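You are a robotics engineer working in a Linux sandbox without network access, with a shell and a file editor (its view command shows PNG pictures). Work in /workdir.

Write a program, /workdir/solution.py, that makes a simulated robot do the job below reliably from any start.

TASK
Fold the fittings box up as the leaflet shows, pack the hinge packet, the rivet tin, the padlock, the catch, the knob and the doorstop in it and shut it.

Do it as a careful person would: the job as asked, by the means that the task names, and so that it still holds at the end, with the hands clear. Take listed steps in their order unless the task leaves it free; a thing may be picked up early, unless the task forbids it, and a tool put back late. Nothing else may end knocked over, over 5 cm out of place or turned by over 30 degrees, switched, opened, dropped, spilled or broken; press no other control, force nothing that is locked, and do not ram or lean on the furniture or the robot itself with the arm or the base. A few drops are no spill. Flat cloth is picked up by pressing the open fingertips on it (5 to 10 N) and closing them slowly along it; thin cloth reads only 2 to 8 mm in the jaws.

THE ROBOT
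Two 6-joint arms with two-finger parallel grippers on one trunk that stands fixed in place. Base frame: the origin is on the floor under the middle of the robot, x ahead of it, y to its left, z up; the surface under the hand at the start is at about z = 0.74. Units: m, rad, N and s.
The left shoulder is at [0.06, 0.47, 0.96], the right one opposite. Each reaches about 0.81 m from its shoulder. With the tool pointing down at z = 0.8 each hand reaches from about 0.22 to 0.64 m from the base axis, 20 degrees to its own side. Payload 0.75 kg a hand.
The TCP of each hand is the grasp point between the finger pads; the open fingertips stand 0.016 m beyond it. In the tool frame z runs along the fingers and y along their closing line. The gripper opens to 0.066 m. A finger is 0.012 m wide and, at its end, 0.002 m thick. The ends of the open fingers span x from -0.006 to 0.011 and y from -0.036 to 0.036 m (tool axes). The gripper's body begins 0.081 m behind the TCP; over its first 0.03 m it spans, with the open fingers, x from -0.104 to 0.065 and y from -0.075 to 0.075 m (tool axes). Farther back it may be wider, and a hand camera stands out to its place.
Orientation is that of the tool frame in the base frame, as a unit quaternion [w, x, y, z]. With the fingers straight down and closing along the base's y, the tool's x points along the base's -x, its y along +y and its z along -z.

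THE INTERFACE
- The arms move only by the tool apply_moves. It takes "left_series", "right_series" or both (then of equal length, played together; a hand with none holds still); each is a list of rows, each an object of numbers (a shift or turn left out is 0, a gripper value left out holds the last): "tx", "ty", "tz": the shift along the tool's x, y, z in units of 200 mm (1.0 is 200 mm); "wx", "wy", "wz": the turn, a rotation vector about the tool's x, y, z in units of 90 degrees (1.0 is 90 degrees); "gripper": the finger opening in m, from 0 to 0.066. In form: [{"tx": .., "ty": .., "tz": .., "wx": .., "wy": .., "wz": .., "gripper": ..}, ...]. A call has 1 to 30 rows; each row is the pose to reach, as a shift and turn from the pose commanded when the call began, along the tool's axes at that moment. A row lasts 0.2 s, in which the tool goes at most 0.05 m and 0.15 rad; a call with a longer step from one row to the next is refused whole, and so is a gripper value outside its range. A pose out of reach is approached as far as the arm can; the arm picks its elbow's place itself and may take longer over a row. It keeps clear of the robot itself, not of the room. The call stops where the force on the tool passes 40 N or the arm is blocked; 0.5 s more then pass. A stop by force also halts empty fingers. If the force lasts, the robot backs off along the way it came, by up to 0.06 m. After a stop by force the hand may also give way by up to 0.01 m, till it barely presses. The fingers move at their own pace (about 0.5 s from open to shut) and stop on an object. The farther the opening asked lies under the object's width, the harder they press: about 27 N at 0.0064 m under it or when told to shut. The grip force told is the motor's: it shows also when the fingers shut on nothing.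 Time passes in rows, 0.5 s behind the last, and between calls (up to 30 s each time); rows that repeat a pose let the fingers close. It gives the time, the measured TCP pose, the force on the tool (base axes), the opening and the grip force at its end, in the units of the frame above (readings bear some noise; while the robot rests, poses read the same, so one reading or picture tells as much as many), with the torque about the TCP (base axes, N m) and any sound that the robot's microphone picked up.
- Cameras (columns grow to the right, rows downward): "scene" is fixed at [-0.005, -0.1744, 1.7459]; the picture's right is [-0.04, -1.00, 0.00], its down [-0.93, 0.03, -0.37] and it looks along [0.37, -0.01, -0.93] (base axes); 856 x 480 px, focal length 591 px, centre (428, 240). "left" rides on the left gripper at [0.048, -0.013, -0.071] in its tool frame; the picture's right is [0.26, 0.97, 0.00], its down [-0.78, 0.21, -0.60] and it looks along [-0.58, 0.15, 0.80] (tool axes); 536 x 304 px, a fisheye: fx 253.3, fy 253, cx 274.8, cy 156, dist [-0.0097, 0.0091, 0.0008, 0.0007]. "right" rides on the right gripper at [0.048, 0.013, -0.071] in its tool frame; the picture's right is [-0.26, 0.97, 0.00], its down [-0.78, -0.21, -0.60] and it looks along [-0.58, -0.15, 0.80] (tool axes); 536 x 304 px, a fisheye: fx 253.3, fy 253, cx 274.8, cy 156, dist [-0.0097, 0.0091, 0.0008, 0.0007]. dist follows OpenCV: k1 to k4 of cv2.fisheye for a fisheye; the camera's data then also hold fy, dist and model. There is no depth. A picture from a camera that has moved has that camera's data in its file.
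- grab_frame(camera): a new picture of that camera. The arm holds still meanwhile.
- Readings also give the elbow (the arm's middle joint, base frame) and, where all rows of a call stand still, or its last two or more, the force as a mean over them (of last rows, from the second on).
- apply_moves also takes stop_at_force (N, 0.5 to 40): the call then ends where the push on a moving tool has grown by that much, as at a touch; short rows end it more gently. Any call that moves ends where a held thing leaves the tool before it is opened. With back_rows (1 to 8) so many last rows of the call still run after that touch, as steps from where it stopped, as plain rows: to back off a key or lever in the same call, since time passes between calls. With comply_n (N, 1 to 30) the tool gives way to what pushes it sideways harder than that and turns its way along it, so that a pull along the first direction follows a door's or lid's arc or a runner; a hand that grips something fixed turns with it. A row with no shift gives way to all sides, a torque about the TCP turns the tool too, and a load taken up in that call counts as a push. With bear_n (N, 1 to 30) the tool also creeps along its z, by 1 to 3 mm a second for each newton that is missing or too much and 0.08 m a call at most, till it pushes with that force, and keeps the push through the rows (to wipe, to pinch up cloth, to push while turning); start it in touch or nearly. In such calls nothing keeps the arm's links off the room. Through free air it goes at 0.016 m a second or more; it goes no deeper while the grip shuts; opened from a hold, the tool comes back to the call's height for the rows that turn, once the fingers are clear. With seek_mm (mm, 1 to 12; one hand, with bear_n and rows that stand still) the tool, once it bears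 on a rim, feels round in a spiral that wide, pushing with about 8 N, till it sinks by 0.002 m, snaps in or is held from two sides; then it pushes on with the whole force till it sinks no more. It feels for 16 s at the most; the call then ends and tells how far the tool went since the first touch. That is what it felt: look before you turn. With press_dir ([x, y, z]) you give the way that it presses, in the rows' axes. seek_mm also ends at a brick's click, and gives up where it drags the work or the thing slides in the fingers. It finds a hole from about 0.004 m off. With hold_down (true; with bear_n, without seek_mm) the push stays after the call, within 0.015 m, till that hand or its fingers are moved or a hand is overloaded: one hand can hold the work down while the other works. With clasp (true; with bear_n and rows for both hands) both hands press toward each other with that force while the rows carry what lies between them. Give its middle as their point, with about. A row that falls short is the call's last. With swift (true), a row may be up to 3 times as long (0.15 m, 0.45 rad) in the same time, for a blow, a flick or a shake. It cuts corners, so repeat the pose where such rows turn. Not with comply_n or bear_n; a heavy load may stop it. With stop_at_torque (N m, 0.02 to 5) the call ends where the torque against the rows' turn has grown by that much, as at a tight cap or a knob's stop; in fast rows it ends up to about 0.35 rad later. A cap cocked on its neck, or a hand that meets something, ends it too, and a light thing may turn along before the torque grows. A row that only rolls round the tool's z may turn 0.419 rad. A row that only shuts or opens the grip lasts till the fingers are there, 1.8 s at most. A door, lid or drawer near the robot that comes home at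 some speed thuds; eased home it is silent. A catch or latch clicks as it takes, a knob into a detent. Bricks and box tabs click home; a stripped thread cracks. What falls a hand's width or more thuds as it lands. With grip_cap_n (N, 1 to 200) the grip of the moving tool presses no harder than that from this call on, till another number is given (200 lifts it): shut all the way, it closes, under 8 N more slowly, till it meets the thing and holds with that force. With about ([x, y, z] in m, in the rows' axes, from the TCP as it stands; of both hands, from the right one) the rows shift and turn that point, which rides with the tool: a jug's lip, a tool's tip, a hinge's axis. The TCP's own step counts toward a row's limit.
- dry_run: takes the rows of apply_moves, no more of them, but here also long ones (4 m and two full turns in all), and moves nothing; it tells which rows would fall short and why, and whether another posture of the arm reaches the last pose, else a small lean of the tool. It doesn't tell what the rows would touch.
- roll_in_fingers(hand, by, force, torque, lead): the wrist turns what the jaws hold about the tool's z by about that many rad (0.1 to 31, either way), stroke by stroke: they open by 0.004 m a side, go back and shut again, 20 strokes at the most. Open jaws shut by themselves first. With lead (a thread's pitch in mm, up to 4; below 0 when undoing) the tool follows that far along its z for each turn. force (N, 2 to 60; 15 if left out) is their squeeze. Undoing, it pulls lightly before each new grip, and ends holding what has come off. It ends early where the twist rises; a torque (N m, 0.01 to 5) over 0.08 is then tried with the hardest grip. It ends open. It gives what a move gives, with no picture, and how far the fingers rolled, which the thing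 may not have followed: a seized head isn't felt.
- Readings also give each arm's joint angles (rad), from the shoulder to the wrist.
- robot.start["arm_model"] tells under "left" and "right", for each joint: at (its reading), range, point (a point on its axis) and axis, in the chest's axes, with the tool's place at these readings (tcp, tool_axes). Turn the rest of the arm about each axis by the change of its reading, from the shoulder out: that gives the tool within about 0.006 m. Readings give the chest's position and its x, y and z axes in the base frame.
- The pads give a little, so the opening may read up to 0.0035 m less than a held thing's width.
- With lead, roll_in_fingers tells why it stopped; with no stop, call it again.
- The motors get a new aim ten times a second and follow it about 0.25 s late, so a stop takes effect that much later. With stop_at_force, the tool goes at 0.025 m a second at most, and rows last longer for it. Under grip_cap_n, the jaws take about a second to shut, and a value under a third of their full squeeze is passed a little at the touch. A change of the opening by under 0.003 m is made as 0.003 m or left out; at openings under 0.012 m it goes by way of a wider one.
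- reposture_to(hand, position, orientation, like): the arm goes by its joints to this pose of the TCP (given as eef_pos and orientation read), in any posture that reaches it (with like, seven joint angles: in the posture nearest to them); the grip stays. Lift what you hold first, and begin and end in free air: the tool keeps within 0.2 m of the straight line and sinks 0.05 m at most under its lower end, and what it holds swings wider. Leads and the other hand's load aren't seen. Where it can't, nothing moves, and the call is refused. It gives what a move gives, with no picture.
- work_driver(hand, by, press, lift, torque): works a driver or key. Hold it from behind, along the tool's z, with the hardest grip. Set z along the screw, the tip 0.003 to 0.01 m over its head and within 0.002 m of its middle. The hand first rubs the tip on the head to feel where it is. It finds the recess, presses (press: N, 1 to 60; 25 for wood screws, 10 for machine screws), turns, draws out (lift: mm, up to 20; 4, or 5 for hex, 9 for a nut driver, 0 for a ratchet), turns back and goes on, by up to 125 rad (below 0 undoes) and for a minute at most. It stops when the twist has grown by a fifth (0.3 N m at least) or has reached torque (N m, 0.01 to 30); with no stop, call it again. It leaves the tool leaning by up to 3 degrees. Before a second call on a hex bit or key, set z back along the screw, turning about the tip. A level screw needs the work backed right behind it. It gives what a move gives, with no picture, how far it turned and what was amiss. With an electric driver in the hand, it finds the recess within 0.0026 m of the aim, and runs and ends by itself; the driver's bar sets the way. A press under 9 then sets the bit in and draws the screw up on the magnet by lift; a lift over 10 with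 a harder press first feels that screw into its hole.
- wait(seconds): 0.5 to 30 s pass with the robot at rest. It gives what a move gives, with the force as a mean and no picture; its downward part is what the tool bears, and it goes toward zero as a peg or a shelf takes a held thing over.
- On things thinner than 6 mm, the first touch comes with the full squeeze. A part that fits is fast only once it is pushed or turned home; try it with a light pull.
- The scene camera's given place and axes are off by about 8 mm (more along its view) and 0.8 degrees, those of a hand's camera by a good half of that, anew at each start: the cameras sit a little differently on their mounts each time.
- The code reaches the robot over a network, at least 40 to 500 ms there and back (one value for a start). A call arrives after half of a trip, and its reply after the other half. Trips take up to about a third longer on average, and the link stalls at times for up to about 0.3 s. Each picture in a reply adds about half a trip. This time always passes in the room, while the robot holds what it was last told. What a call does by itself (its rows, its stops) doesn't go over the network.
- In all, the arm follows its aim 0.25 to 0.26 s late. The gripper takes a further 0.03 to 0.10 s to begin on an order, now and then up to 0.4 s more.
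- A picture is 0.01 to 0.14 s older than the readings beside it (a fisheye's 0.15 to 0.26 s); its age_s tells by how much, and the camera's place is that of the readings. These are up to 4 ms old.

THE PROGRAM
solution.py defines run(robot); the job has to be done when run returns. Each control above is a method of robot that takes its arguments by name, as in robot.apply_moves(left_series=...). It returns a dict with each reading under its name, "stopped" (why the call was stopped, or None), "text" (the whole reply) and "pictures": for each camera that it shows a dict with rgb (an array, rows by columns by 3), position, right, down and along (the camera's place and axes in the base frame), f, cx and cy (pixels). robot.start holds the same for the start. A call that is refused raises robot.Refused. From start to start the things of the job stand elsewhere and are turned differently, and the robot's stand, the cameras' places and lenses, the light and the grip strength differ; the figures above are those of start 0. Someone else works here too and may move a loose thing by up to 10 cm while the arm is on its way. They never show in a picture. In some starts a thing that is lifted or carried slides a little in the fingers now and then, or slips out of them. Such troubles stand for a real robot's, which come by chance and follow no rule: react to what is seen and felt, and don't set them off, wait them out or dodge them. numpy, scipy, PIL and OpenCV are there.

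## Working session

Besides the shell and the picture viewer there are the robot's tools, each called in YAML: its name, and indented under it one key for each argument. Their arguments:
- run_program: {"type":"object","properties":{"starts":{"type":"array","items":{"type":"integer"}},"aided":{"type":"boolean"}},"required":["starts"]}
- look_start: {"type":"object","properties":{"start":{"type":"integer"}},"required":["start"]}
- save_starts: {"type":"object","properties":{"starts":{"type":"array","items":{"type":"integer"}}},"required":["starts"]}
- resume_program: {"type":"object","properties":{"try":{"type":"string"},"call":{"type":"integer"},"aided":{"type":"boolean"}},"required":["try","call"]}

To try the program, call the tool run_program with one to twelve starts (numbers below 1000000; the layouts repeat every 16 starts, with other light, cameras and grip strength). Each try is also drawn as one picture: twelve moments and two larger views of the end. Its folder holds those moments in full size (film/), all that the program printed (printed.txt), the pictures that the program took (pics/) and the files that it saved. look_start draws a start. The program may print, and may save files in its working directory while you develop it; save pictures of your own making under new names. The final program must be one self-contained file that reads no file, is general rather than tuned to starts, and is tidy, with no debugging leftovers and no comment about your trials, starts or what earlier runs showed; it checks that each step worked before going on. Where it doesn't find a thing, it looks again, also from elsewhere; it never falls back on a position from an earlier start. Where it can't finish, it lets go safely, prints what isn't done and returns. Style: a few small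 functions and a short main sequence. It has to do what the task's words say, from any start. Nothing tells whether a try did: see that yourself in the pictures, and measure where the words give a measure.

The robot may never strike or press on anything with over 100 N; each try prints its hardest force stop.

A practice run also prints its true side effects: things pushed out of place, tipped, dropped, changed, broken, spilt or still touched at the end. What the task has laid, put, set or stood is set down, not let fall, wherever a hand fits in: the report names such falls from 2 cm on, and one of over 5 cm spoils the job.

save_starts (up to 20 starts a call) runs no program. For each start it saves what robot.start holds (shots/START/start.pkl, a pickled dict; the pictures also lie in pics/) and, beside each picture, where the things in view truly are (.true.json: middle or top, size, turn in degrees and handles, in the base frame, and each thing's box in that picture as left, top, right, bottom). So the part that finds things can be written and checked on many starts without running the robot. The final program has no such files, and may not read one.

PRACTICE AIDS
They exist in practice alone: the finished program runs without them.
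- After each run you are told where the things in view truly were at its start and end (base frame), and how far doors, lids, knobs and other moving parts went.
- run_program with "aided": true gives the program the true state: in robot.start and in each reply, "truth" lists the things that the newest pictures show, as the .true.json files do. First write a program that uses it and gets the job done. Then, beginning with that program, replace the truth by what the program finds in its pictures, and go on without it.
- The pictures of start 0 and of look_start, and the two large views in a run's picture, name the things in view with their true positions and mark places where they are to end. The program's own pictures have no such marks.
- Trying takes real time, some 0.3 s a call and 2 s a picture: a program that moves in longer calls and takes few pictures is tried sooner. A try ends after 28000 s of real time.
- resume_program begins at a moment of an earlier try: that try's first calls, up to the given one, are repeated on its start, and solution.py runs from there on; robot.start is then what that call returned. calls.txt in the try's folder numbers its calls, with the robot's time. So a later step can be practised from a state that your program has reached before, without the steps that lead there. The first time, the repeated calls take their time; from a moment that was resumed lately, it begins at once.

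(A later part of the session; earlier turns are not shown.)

View /workdir/tmp/a.png

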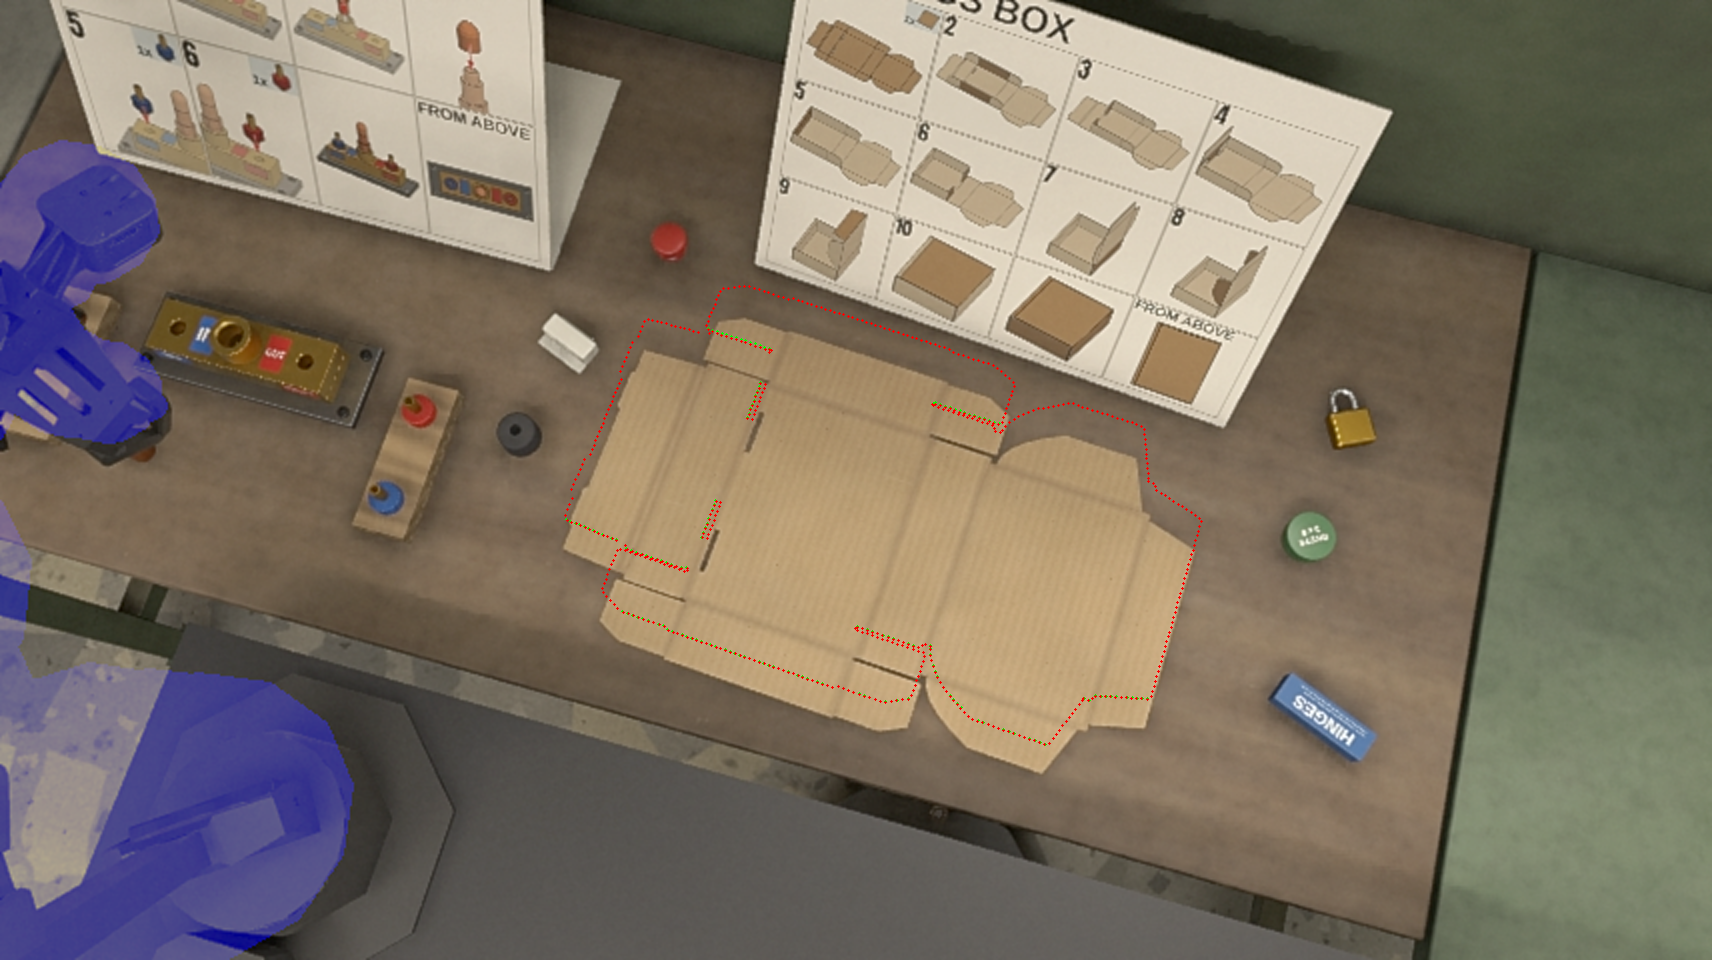

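```bash
cd /workdir && wc -l src/*.py && cat src/a_*.py src/b_*.py
```

```text
   71 src/a_geom.py
  137 src/b_box.py
  160 src/c_view.py
  150 src/d_arm.py
  209 src/e_find.py
  154 src/f_rig.py
  182 src/g_job.py
  127 src/h_carry.py
  312 src/i_fold.py
  118 src/j_lid.py
  116 src/k_main.py
 1736 total
"""Folds the fittings box, packs the six fittings in it and shuts it.

Lengths are in mm, forces in N and angles in degrees (joint angles in rad). The box's own frame has its origin on
the bench under the middle of its base, u toward the far side wall and v toward the front wall.
"""
import re
from collections import namedtuple
from copy import deepcopy
from itertools import product

import cv2
import numpy as np
from numpy.linalg import norm
from scipy.optimize import least_squares
from scipy.spatial import cKDTree
from scipy.spatial.transform import Rotation

BENCH = 740.0


class Failed(Exception):
    """A step could not be done."""


# ---------------------------------------------------------------- geometry

def vec(*values):
    return np.array(values, float)


UP = vec(0, 0, 1)


def unit(v):
    return v / (norm(v, axis=-1, keepdims=True) + 1e-12)


def ramp(x, start, end):
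    return np.clip((x - start) / (end - start), 0, 1)


def rotation(vector):
    return cv2.Rodrigues(np.asarray(vector, float))[0]


def rotation_vector(R):
    return Rotation.from_matrix(R).as_rotvec()


def about(axis, radians):
    R, j, k = np.eye(3), (axis + 1) % 3, (axis + 2) % 3
    R[j, j] = R[k, k] = np.cos(radians)
    R[k, j], R[j, k] = np.sin(radians), -np.sin(radians)
    return R


def yawed(degrees):
    return about(2, np.radians(degrees))


def tool(azimuth, lean):
    """Tool axes with the fingers leaning from straight down toward the azimuth and closing across it."""
    return yawed(azimuth) @ about(1, -np.radians(lean)) @ np.diag([-1., 1, -1])


def inside(polygon, points):
    x, y, a, b = points[:, :1], points[:, 1:2], polygon, np.roll(polygon, -1, 0)
    slope = (b[:, 0] - a[:, 0]) / (b[:, 1] - a[:, 1] + 1e-9)
    return (((a[:, 1] > y) != (b[:, 1] > y)) & (x < a[:, 0] + (y - a[:, 1]) * slope)).sum(1) % 2 == 1


# ---------------------------------------------------------------- the box

Panel = namedtuple('Panel', 'parent hinge axis outline')
SKIN = 1.5  # half the card's thickness; the hinges lie half way through it


def mirrored(points, su=1, sv=1):
    return np.array(points, float)[::su * sv] * (su, sv)


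def symmetric(*half):
    return np.vstack([half, mirrored(half, -1)])


def make_panels():
    """The blank's panels, each after its parent, with counter-clockwise outlines."""
    panels = {
        'base': Panel(None, (0, 0), (1, 0), symmetric((96.4, -74.1), (96.4, 74.1))),
        'front': Panel('base', (0, 74.1), (1, 0), symmetric((97.7, 74.1), (97.7, 125.2))),
        'top': Panel('front', (0, 125.2), (1, 0), symmetric((93.7, 125.2), (93.7, 131.9))),
        'inner': Panel('top', (0, 131.9), (1, 0),
                       symmetric((93.7, 131.9), (90.8, 180), (71, 180), (69, 183), (38, 183), (36, 180))),
        'back': Panel('base', (0, -74.1), (-1, 0), symmetric((96.3, -125), (96.3, -74.1))),
        'lid': Panel('back', (0, -125), (-1, 0), symmetric((92.3, -263.3), (92.3, -125))),
        'flap': Panel('lid', (0, -263.3), (-1, 0), symmetric((75.7, -306.1), (87.7, -263.3)))}
    side = [(96.4, -70.7), (147.8, -70.7), (147.8, 70.7), (96.4, 70.7)]
    ear = [(99.4, 70.7), (145.9, 70.7), (145.9, 110), (136, 129.7), (99.4, 129.7)]
    wing = [(92.3, -131), (92.3, -257), (135.5, -241), (135.5, -178), (121, -152.5), (112, -142.5), (101, -134)]
    for s, name in ((1, 'far'), (-1, 'near')):
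        panels[name + ' side'] = Panel('base', (96.4 * s, 0), (0, -s), mirrored(side, s))
        panels[name + ' front ear'] = Panel(name + ' side', (0, 70.7), (1, 0), mirrored(ear, s))
        panels[name + ' back ear'] = Panel(name + ' side', (0, -70.7), (-1, 0), mirrored(ear, s, -1))
        panels[name + ' wing'] = Panel('lid', (92.3 * s, 0), (0, -s), mirrored(wing, s))
    return panels


PANELS = make_panels()
INDEX = {name: i for i, name in enumerate(PANELS)}
SLOTS = [mirrored([(35, 65.2), (35, 69.7), (71, 69.7), (71, 65.2)], s) for s in (1, -1)]


def sample_borders(step=4):
    """Points on the panels' borders: place, direction, panel, and the hinge there (0 at a cut edge)."""
    rows = []
    for i, outline in [*enumerate(p.outline for p in PANELS.values()), *((0, slot) for slot in SLOTS)]:
        for a, b in zip(outline, np.roll(outline, -1, 0)):
            n, t = int(norm(b - a) / step), unit(b - a)
            points = a + np.outer((np.arange(n) + 0.5) / max(n, 1), b - a)
            hinge = np.zeros(n)
            for k, other in enumerate(PANELS.values()):
                hinge[inside(other.outline, points + 0.3 * vec(t[1], -t[0])) & (k != i)] = max(i, k)
            rows += [(*p, 0, *t, 0, i, h) for p, h in zip(points, hinge) if n > 1]
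    rows = np.array(rows)
    return rows[:, :3], rows[:, 3:6], rows[:, 6].astype(int), rows[:, 7].astype(int)


BORDER, BORDER_DIR, BORDER_PANEL, BORDER_HINGE = sample_borders()
RIM, OUTLINE, FLUTES = range(3)  # edges in a picture: a face ends, the card ends, or its cut edge is in view
GRID = vec(*product(range(-145, 150, 10), range(-303, 190, 10), [0]))
FACE_PANEL, FACE = zip(*((i, point) for i, p in enumerate(PANELS.values()) for point in GRID[inside(p.outline, GRID)]))


class Box:
    """Where the box lies, and how far each of its hinges is bent."""

    def __init__(self, x, y, yaw=0, angles=None):
        self.place, self.angles = vec(x, y, yaw), dict(angles or {})

    @property
    def axes(self):
        return yawed(self.place[2])

    def point(self, p):
        return vec(*self.place[:2], BENCH) + np.asarray(p, float) @ self.axes.T

    def local(self, p):
        return (p - vec(*self.place[:2], BENCH)) @ self.axes

    def angle(self, name):
        return self.angles.get(name, 0)

    def bent(self, angles):
        return Box(*self.place, {**self.angles, **angles})

    def frames(self):
        """Each panel's axes and origin in the box's frame."""
        R, t = [np.eye(3)], [UP * SKIN]
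        for name, panel in list(PANELS.items())[1:]:
            turn = rotation(vec(*panel.axis, 0) * np.radians(self.angle(name)))
            hinge, k = vec(*panel.hinge, 0), INDEX[panel.parent]
            R.append(R[k] @ turn)
            t.append(t[k] + R[k] @ (hinge - turn @ hinge))
        return np.array(R), np.array(t)

    def on(self, panel, p, angles):
        """Where a point of the flat blank gets to with its panel at these angles, and that panel's axes."""
        R, t = self.bent(angles).frames()
        return R[INDEX[panel]] @ vec(*p) + t[INDEX[panel]], R[INDEX[panel]]

    def carry(self, panels, points):
        R, t = self.frames()
        return self.point(np.einsum('nij,nj->ni', R[panels], points) + t[panels])

    def faces(self):
        return self.carry([*FACE_PANEL], vec(*FACE))

    def surface(self):
        return np.vstack([self.carry(BORDER_PANEL, BORDER), self.faces()])

    def edges(self, eye):
        """The border points that an eye sees: their numbers, their places on the panels, and their kinds."""
        R, t = self.frames()
        eye = self.local(eye)
        eyes = np.einsum('kji,kj->ki', R, eye - t)
        sight = unit(eyes[BORDER_PANEL] - BORDER)
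        outward = np.cross(BORDER_DIR, UP)
        away = unit(np.cross(BORDER_DIR, sight)) * np.sign(sight[:, 2:])
        sharp = np.abs([90] + [self.angle(name) for name in list(PANELS)[1:]])[BORDER_HINGE] > 35
        facing = (outward * sight).sum(1) * (BORDER_HINGE == 0) * (R[BORDER_PANEL, 2, 2] < 0.97)
        width = facing / norm(eyes[BORDER_PANEL] - BORDER, axis=1) * 2 * SKIN
        found = []
        for kind, shown, face, probe in ((RIM, sharp & (abs(sight[:, 2]) > 0.12), np.sign(sight[:, 2]), -outward),
                                         (OUTLINE, sharp, np.sign(away[:, 2]), away),
                                         (FLUTES, width > 0.009, 0 * width, outward)):
            ids = np.flatnonzero(shown)
            places, panel = BORDER[ids] + np.outer(face[ids] * SKIN, UP), BORDER_PANEL[ids]
            probes = np.einsum('nij,nj->ni', R[panel], places + probe[ids]) + t[panel]
            clear = np.ones(len(ids), bool)
            for k, other in enumerate(PANELS.values()):
                p, level = (probes - t[k]) @ R[k], SKIN * np.sign(eyes[k, 2])
                behind = (p[:, 2] - level) * np.sign(level) < -0.5
                hits = p + (eyes[k] - p) * ((level - p[:, 2]) / (eyes[k, 2] - p[:, 2] + 1e-9))[:, None]
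                backdrop = (kind == OUTLINE) & (abs(p[:, 2]) < abs(eyes[k, 2]))
                test = np.flatnonzero(clear & (panel != k) & (behind | backdrop))
                clear[test[inside(other.outline, hits[test])]] = False
            found.append((ids[clear], places[clear], np.full(clear.sum(), kind)))
        return [np.concatenate(part) for part in zip(*found)]
```

```bash
cd /workdir && cat src/c_*.py src/d_*.py
```

```text
# ---------------------------------------------------------------- pictures

FINGER = vec((7, -0.5, 18), (7, 4, 18), (12, -0.5, -60), (13, 27, -30), (16, 44, -45), (16, 46, -75))


class View:
    """A picture, the camera that took it, and which of its pixels the robot doesn't hide."""

    def __init__(self, picture):
        u, _, v = np.linalg.svd(vec(picture['right'], picture['down'], picture['along']).T)
        self.position, self.axes = self.told = 1000 * vec(*picture['position']), u @ v
        self.focal = vec(picture['f'], picture.get('fy', picture['f']))
        self.centre = vec(picture['cx'], picture['cy']) - 0.5
        self.fisheye, self.doubt = picture.get('dist'), (0.7, 0.004)  # doubt: of the camera's place and axes
        self.rgb = np.asarray(picture['rgb'], np.float32)
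        red, green, blue = cv2.split(cv2.GaussianBlur(self.rgb, (0, 0), 0.7))
        self.bright = np.log(0.55 * red + 0.45 * green + 12)
        self.tan = np.log((red + green + 16) / (2 * blue + 16))
        self.colour = cv2.merge([self.bright, self.tan, np.log((red + 8) / (green + 8))])
        self.free = np.ones(red.shape, np.uint8)
        if self.fisheye is not None:
            rows, columns = np.indices(red.shape)
            self.free[np.hypot(columns - self.centre[0], rows - self.centre[1]) > 1.04 * self.focal[0]] = 0

    def stretch(self, angle):
        return 1 + sum(k * angle ** (2 * i + 2) for i, k in enumerate(self.fisheye))

    def pixels(self, points, error=np.zeros(6)):
        p = (points - self.position - error[:3]) @ self.axes @ rotation(error[3:])
        if self.fisheye is None:
            return p[..., :2] / np.maximum(p[..., 2:], 1) * self.focal + self.centre
        angle = np.arctan2(norm(p[..., :2], axis=-1, keepdims=True), p[..., 2:])
        return unit(p[..., :2]) * angle * self.stretch(angle) * self.focal + self.centre

    def rays(self, pixels):
        m = (np.asarray(pixels, float) - self.centre) / self.focal
        radius = norm(m, axis=-1, keepdims=True)
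        angle = np.arctan(radius) if self.fisheye is None else radius / self.stretch(radius / self.stretch(radius))
        return np.concatenate([unit(m) * np.sin(angle), np.cos(angle)], -1) @ self.axes.T

    def on_level(self, pixels, z):
        rays = self.rays(pixels)
        return self.position + rays * (z - self.position[2]) / np.minimum(rays[..., 2:], -1e-3)

    @staticmethod
    def sample(image, pixels, mode=cv2.INTER_LINEAR):
        grid = pixels.astype(np.float32).reshape(len(pixels), -1, 2)
        return cv2.remap(image, grid, None, mode).reshape(pixels.shape[:-1] + image.shape[2:])

    def shows(self, pixels):
        return self.sample(self.free, pixels, cv2.INTER_NEAREST) > 0

    def hull(self, points):
        return cv2.convexHull(np.clip(self.pixels(points), -3000, 3000).round().astype(np.int32))

    def hide(self, points):
        cv2.fillConvexPoly(self.free, self.hull(points), 0)

    def hide_fingers(self, position, axes, width):
        for side in (1, -1):
            corners = (np.vstack([FINGER, FINGER * (-1, 1, 1)]) + (0, width / 2, 0)) * (1, side, 1)
            self.hide(position + np.vstack([corners, *((corners + c) / 2 for c in corners)]) @ axes.T)

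    def hide_balls(self, balls):
        ring = vec(*((np.cos(a), np.sin(a)) for a in np.arange(0, 6.2, 0.5)))
        for *centre, radius in balls:
            sight = unit(centre - self.position)
            if sight @ self.axes[:, 2] > 0.3:
                across = unit(np.cross(sight, self.axes[:, 0]))
                self.hide(centre + 1.15 * radius * ring @ vec(across, np.cross(sight, across)))

    def strays(self, points, error):
        """How many of some points that should show card are less tan than most of them are."""
        pixels = self.pixels(points, error)
        tan = self.sample(self.tan, pixels)[self.shows(pixels)]
        return ramp(np.median(tan) - tan, 0.05, 0.12).sum() if len(tan) else 0

    def steps(self, pixels, normals, tangents, reach, kinds, level):
        """Offsets and strengths of what looks like each point's kind of edge, across that edge."""
        offsets = np.arange(-reach - 2, reach + 2.01, 0.5)
        grid = pixels[:, None] + normals[:, None] * offsets[:, None]
        seen = self.shows(grid)

        def fall(image):
            v = sum(self.sample(image, grid + unit(tangents)[:, None] * d) for d in (-1.2, 0, 1.2)) / 3
            return (v[:, 2:-6] + v[:, 3:-5] - v[:, 5:-3] - v[:, 6:-2]) / 2
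        light, fluted = fall(self.bright), kinds == FLUTES
        s = np.where(kinds[:, None] == OUTLINE, 2 * fall(self.tan), np.where(level[:, None], light, 0.7 * abs(light)))
        if fluted.any():
            rows = vec(*(self.sample(self.bright, grid[fluted] + tangents[fluted, None] * d) for d in range(-6, 7, 2)))
            ripple = abs(rows[:-2] - 2 * rows[1:-1] + rows[2:])
            s[fluted] = cv2.GaussianBlur(np.median(ripple, 0), (15, 1), 3)[:, 4:-4] - 0.03
        seen = seen[:, :-8] & seen[:, 8:]
        a, b, c = s[:, :-2], s[:, 1:-1], s[:, 2:]
        peak = (b >= a) & (b > c) & (b > 0.035) & seen[:, :-2] & seen[:, 2:]
        where = offsets[5:-5] + 0.25 * (a - c) / np.minimum(a - 2 * b + c, -1e-6)
        return np.where(peak, where, 0), np.where(peak, np.minimum(b / 0.2, 1), 0)


Fit = namedtuple('Fit', 'box cameras spread score share')


def fit_box(box, views, shift=4, hinges=None, scales=(6, 4, 2.5, 1.5, 1)):
    """Fits the box's place, some of its hinges and the cameras' errors to the edges in the pictures.

    shift and hinges tell how unsure each is; scales are the pixel distances over which edges attract.
    """
    hinges = hinges or {}
    own = 3 + len(hinges)
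    sigma = np.r_[shift, shift, shift / 3, list(hinges.values()), np.repeat([view.doubt for view in views], 3)]

    def state(x):
        x = x * sigma
        bent = {name: box.angle(name) + change for name, change in zip(hinges, x[3:])}
        return Box(*box.place + x[:3], {**box.angles, **bent}), x[own:].reshape(-1, 6)

    def measure(k, view, x, scale):
        now, errors = state(x)
        ids, places, kinds = now.edges(view.position + errors[k, :3])
        keep = view.shows(view.pixels(now.carry(BORDER_PANEL[ids], places), errors[k]))
        ids, places, kinds = ids[keep], places[keep], kinds[keep]
        if not len(ids):
            return np.zeros((0, len(x))), *np.zeros((2, 0, 4 * int(2 * scale + 2) - 1)), np.zeros(0)

        def project(x, nudge=0):
            moved, errors = state(x)
            return view.pixels(moved.carry(BORDER_PANEL[ids], places + nudge), errors[k])
        pixels = project(x)
        along = project(x, 0.1 * BORDER_DIR[ids]) - pixels
        normals = unit(along[:, ::-1] * (1, -1))
        normals *= np.sign(((project(x, 0.1 * np.cross(BORDER_DIR[ids], UP)) - pixels) * normals).sum(1))[:, None]
        slopes = np.zeros((len(ids), len(x)))
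        for j in [*range(own), *range(own + 6 * k, own + 6 * k + 6)]:
            slopes[:, j] = ((project(x + 1e-3 * np.eye(len(x))[j]) - pixels) * normals).sum(1) * 1e3
        level = (now.frames()[0][BORDER_PANEL[ids], 2, 2] > 0.97) & (BORDER_HINGE[ids] == 0)
        weights = np.minimum(norm(along, axis=1) * 13, 1) * vec(1, 0.5, 1.5)[kinds]
        return slopes, *view.steps(pixels, normals, 10 * along, int(2 * scale + 2), kinds, level), weights

    x = np.zeros(len(sigma))
    for scale in scales:
        slopes, offsets, strengths, weights = map(np.concatenate, zip(*(
            measure(k, view, x, scale) for k, view in enumerate(views))))
        change = np.zeros(len(x))
        for _ in range(5):
            pull = strengths ** 2 * np.exp(-0.5 * ((offsets - (slopes @ change)[:, None]) / scale) ** 2)
            total = pull.sum(1)
            match = total / (total + 0.25)
            trust = match * weights / (2 * scale ** 2)
            information = slopes.T @ (slopes * trust[:, None]) + np.eye(len(x))
            change = np.linalg.solve(information, slopes.T @ (trust * (pull * offsets).sum(1) / (total + 1e-9)) - x)
        x = x + change
    spread = np.linalg.inv(information) * np.outer(sigma, sigma)
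    box, errors = state(x)
    stray = sum(view.strays(box.faces(), error) for view, error in zip(views, errors))
    score = (match - 0.15) @ weights - x @ x / 2 - 0.8 * stray
    return Fit(box, errors, spread, score, match @ weights / (weights.sum() + 5))


def best(fits):
    return max(fits, key=lambda fit: fit.score)
# ---------------------------------------------------------------- the arms

OPEN = 66.0
TIP = vec(3.5, 0, 17.5)  # the middle of the fingertips in the tool's frame
UPPER_ARM, FOREARM, HAND, KINK = 305.94, 300.0, 199.7, 0.1974
FLANGE = vec((0, 0, 1), (0, 1, 0), (-1, 0, 0))
LIMITS = vec((-3.054, 3.054), (-1.815, 1.221), (0.035, 3.106), (-3.054, 3.054), (-1.832, 2.199), (-3.054, 3.054))
FRICTION = vec(3, 14, 8, 4, 4, 4) / 1000  # rad by which each joint lags behind its command
STIFFNESS = vec(73, 230, 250, 15, 37, 12) * 1000  # N mm per rad
LEVERS = vec(450, 450, 400, 150, 220, 90)  # mm that the hand sweeps per rad
SAG = vec(0, 34, 21, 0, 0, 0) / 1e6  # rad per mm of lever
FINGER_BALLS = vec((0, 1, 12, 7), (0, 4, 0, 9), (0, 8, -17, 14), (0, 12, -50, 26))
HAND_BALLS = vec((0, -55, -95, 26), (0, -20, -95, 28), (0, 20, -95, 28), (0, 55, -95, 26), (-78, 0, -100, 34),
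                 (-45, 0, -105, 28), (50, 0, -80, 24), (0, 0, -135, 38), (0, 0, -170, 35))


class Goal(namedtuple('Goal', 'tip axes width push', defaults=(OPEN, np.zeros(3)))):
    """Where the fingertips are to be, how wide, and with what force they are to push there."""

    def shifted(self, by):
        return Goal(self.tip + by, self.axes, self.width)

    def raised(self, by):
        return self.shifted(UP * by)

    def backed(self, by):
        return self.shifted(-self.axes[:, 2] * by)

    def eased(self):
        return self.raised(0)

    def opened(self, width):
        return self._replace(width=width)

    def pushing(self, force):
        return self._replace(push=self.push + force)


def at(box, p, axes, width=OPEN, finger=0, push=(0, 0, 0)):
    """The goal, given in the box's frame, that puts the lowest edge of the tips, or of one finger's, at a point."""
    axes = box.axes @ axes
    corner = vec(-4.5 * np.clip(8 * axes[2, 0], -1, 1), finger * width / 2, 0)
    return Goal(box.point(p) - axes @ corner, axes, width, box.axes @ vec(*push))


class Arm:
    """One arm: its kinematics, its calibration, and the commands that make up for its soft joints."""

    def __init__(self, name, start):
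        self.name, self.side = name, 1 if name == 'left' else -1
        self.mirror, self.shoulder = np.diag([1., -self.side, 1]), vec(60, 470 * self.side, 960)
        self.offsets, self.sense = np.zeros((2, 6))
        self.cargo, self.holding = np.zeros((0, 4)), None
        self.park = Goal(vec(300, 620 * self.side, 980), tool(-20 * self.side, 5))
        self.read(start)
        self.rest()
        self.command = self.told

    def read(self, reply):
        self.reading = vec(*reply[self.name + '_joint angles'])[[0, 1, 3, 4, 5, 6]]
        w, x, y, z = reply[self.name + '_orientation']
        self.width = float(np.clip(1000 * reply[self.name + '_grip_width'], 0, OPEN))
        self.told = 1000 * vec(*reply[self.name + '_eef_pos']), Rotation.from_quat([x, y, z, w]).as_matrix(), self.width
        self.joints = self.reading + self.offsets
        self.position, self.axes = self.correct(*self.told[:2], self.reading, self.offsets, np.zeros(6))
        self.tip = self.position + self.axes @ TIP

    def rest(self):
        """Makes the measured pose the goal."""
        self.goal, self.target = Goal(self.tip, self.axes, self.width), self.joints
        self.load, self.bias = np.zeros((2, 6))
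        self.steady = False  # whether the commands keep to the same side of the joints' friction

    def correct(self, position, axes, reading, offsets, mount):
        """The true pose of something on the hand, from the pose told and the errors of the joints and of its mount."""
        (p0, R0), (p1, R1) = self.forward(reading)[:2], self.forward(reading + offsets)[:2]
        return p1 + R1 @ (R0.T @ (position - p0) + mount[:3]), R1 @ R0.T @ axes @ rotation(mount[3:])

    def forward(self, q):
        """The tool's position and axes, and a point on each joint's axis and that axis."""
        turned = about(2, q[0])
        elbow = turned @ about(1, q[1] + KINK)[:, 2] * UPPER_ARM
        forearm = turned @ about(1, q[1] + q[2] - np.pi / 2)
        wrist, rolled = elbow + forearm[:, 0] * FOREARM, forearm @ about(0, q[3])
        axes = rolled @ about(1, q[4]) @ about(0, q[5]) @ FLANGE
        points = self.shoulder + vec(0 * elbow, 0 * elbow, elbow, wrist, wrist, wrist) @ self.mirror
        turns = vec(UP, turned[:, 1], turned[:, 1], forearm[:, 0], rolled[:, 1], axes[:, 2]) @ self.mirror * -self.side
        axes = self.mirror @ axes @ self.mirror
        return points[3] + axes[:, 2] * HAND, axes, points, turns

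    def solve(self, goal):
        """The joint angles for a goal, and by how many mm it could be missed and still be reached with ease."""
        wrist = self.mirror @ (goal.tip - goal.axes @ (TIP + UP * HAND) - self.shoulder)
        spare = UPPER_ARM + FOREARM - 2 - norm(wrist)
        span = norm(wrist) + min(spare, 0)
        heading = np.arctan2(wrist[1], wrist[0])
        pitch = np.arctan2(norm(wrist[:2]), wrist[2]) - KINK
        pitch -= np.arccos((UPPER_ARM ** 2 + span ** 2 - FOREARM ** 2) / (2 * UPPER_ARM * span))
        bend = np.pi + KINK - np.arccos((UPPER_ARM ** 2 + FOREARM ** 2 - span ** 2) / (2 * UPPER_ARM * FOREARM))
        L = (about(2, heading) @ about(1, pitch + bend - np.pi / 2)).T @ self.mirror @ goal.axes @ self.mirror @ FLANGE.T
        q = vec(heading, pitch, bend, np.arctan2(L[1, 0], -L[2, 0]), np.arccos(np.clip(L[0, 0], -1, 1)),
                np.arctan2(L[0, 1], L[0, 2]))
        read = q - self.offsets
        return q, min(spare, 300 * min((read - LIMITS[:, 0]).min() - 0.03, (LIMITS[:, 1] - read).min() - 0.03,
                                       read[4] - 0.15, 2.4 - abs(read[3])))

    def ease(self, *goals):
        return min(self.solve(goal)[1] for goal in goals)

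    def row(self, q, width, push=np.zeros(3)):
        """The pose to command so that the joints come to q, and push, against their sag and friction."""
        position, axes, points, turns = self.forward(q)
        lever = np.cross(turns, position + axes @ TIP - points)
        load = lever @ push / STIFFNESS
        if not self.steady:
            self.sense = np.clip(self.sense + (q - self.target + load - self.load) / 0.003, -1, 1)
        self.target, self.load = q, load
        sag = -np.cross(turns, position - points)[:, 2] * SAG
        return *self.forward(q - self.offsets - sag + FRICTION * self.sense + self.bias + load)[:2], width

    def series(self, rows):
        """Rows as the robot takes them: relative to the pose last commanded."""
        origin, turn, _ = self.command
        return [dict(zip(('tx', 'ty', 'tz', 'wx', 'wy', 'wz', 'gripper'), map(float, (
            *(position - origin) @ turn / 200, *rotation_vector(turn.T @ axes) * 2 / np.pi,
            np.clip(width, 0, OPEN) / 1000)))) for position, axes, width in rows]

    def balls(self, q=None, width=None, whole=False):
        """Balls (x, y, z, radius) that fill the hand, what it holds and the forearm, or the whole arm."""
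        position, axes, points, _ = self.forward(self.joints if q is None else q)
        finger = FINGER_BALLS + (0, (self.width if width is None else width) / 2, 0, 0)
        hand = np.vstack([finger, finger * (1, -1, 1, 1), HAND_BALLS, self.cargo])
        hand[:, :3] = position + hand[:, :3] @ axes.T
        links = [(*points[3] + (points[2] - points[3]) * t, 40) for t in (0, 0.2, 0.4, 0.6)]
        if whole:
            links += [(*points[2] + (end - points[2]) * t, 62) for end in points[[0, 3]] for t in (0, 0.2, 0.4)]
            links += [(*points[0] + (points[2] - points[0]) * t, 75) for t in (0, 0.2, 0.4)]
        return np.vstack([hand, links])


def gap(balls, others):
    return (norm(balls[:, None, :3] - others[:, :3], axis=2) - balls[:, None, 3] - others[:, 3]).min()


def headroom(balls):
    """How far balls are from the bench and from the robot's trunk."""
    trunk = np.hypot(np.maximum(balls[:, 0] - 180, 0), np.maximum(balls[:, 2] - 870, 0))
    return np.minimum(trunk, balls[:, 2] - BENCH) - balls[:, 3]
```

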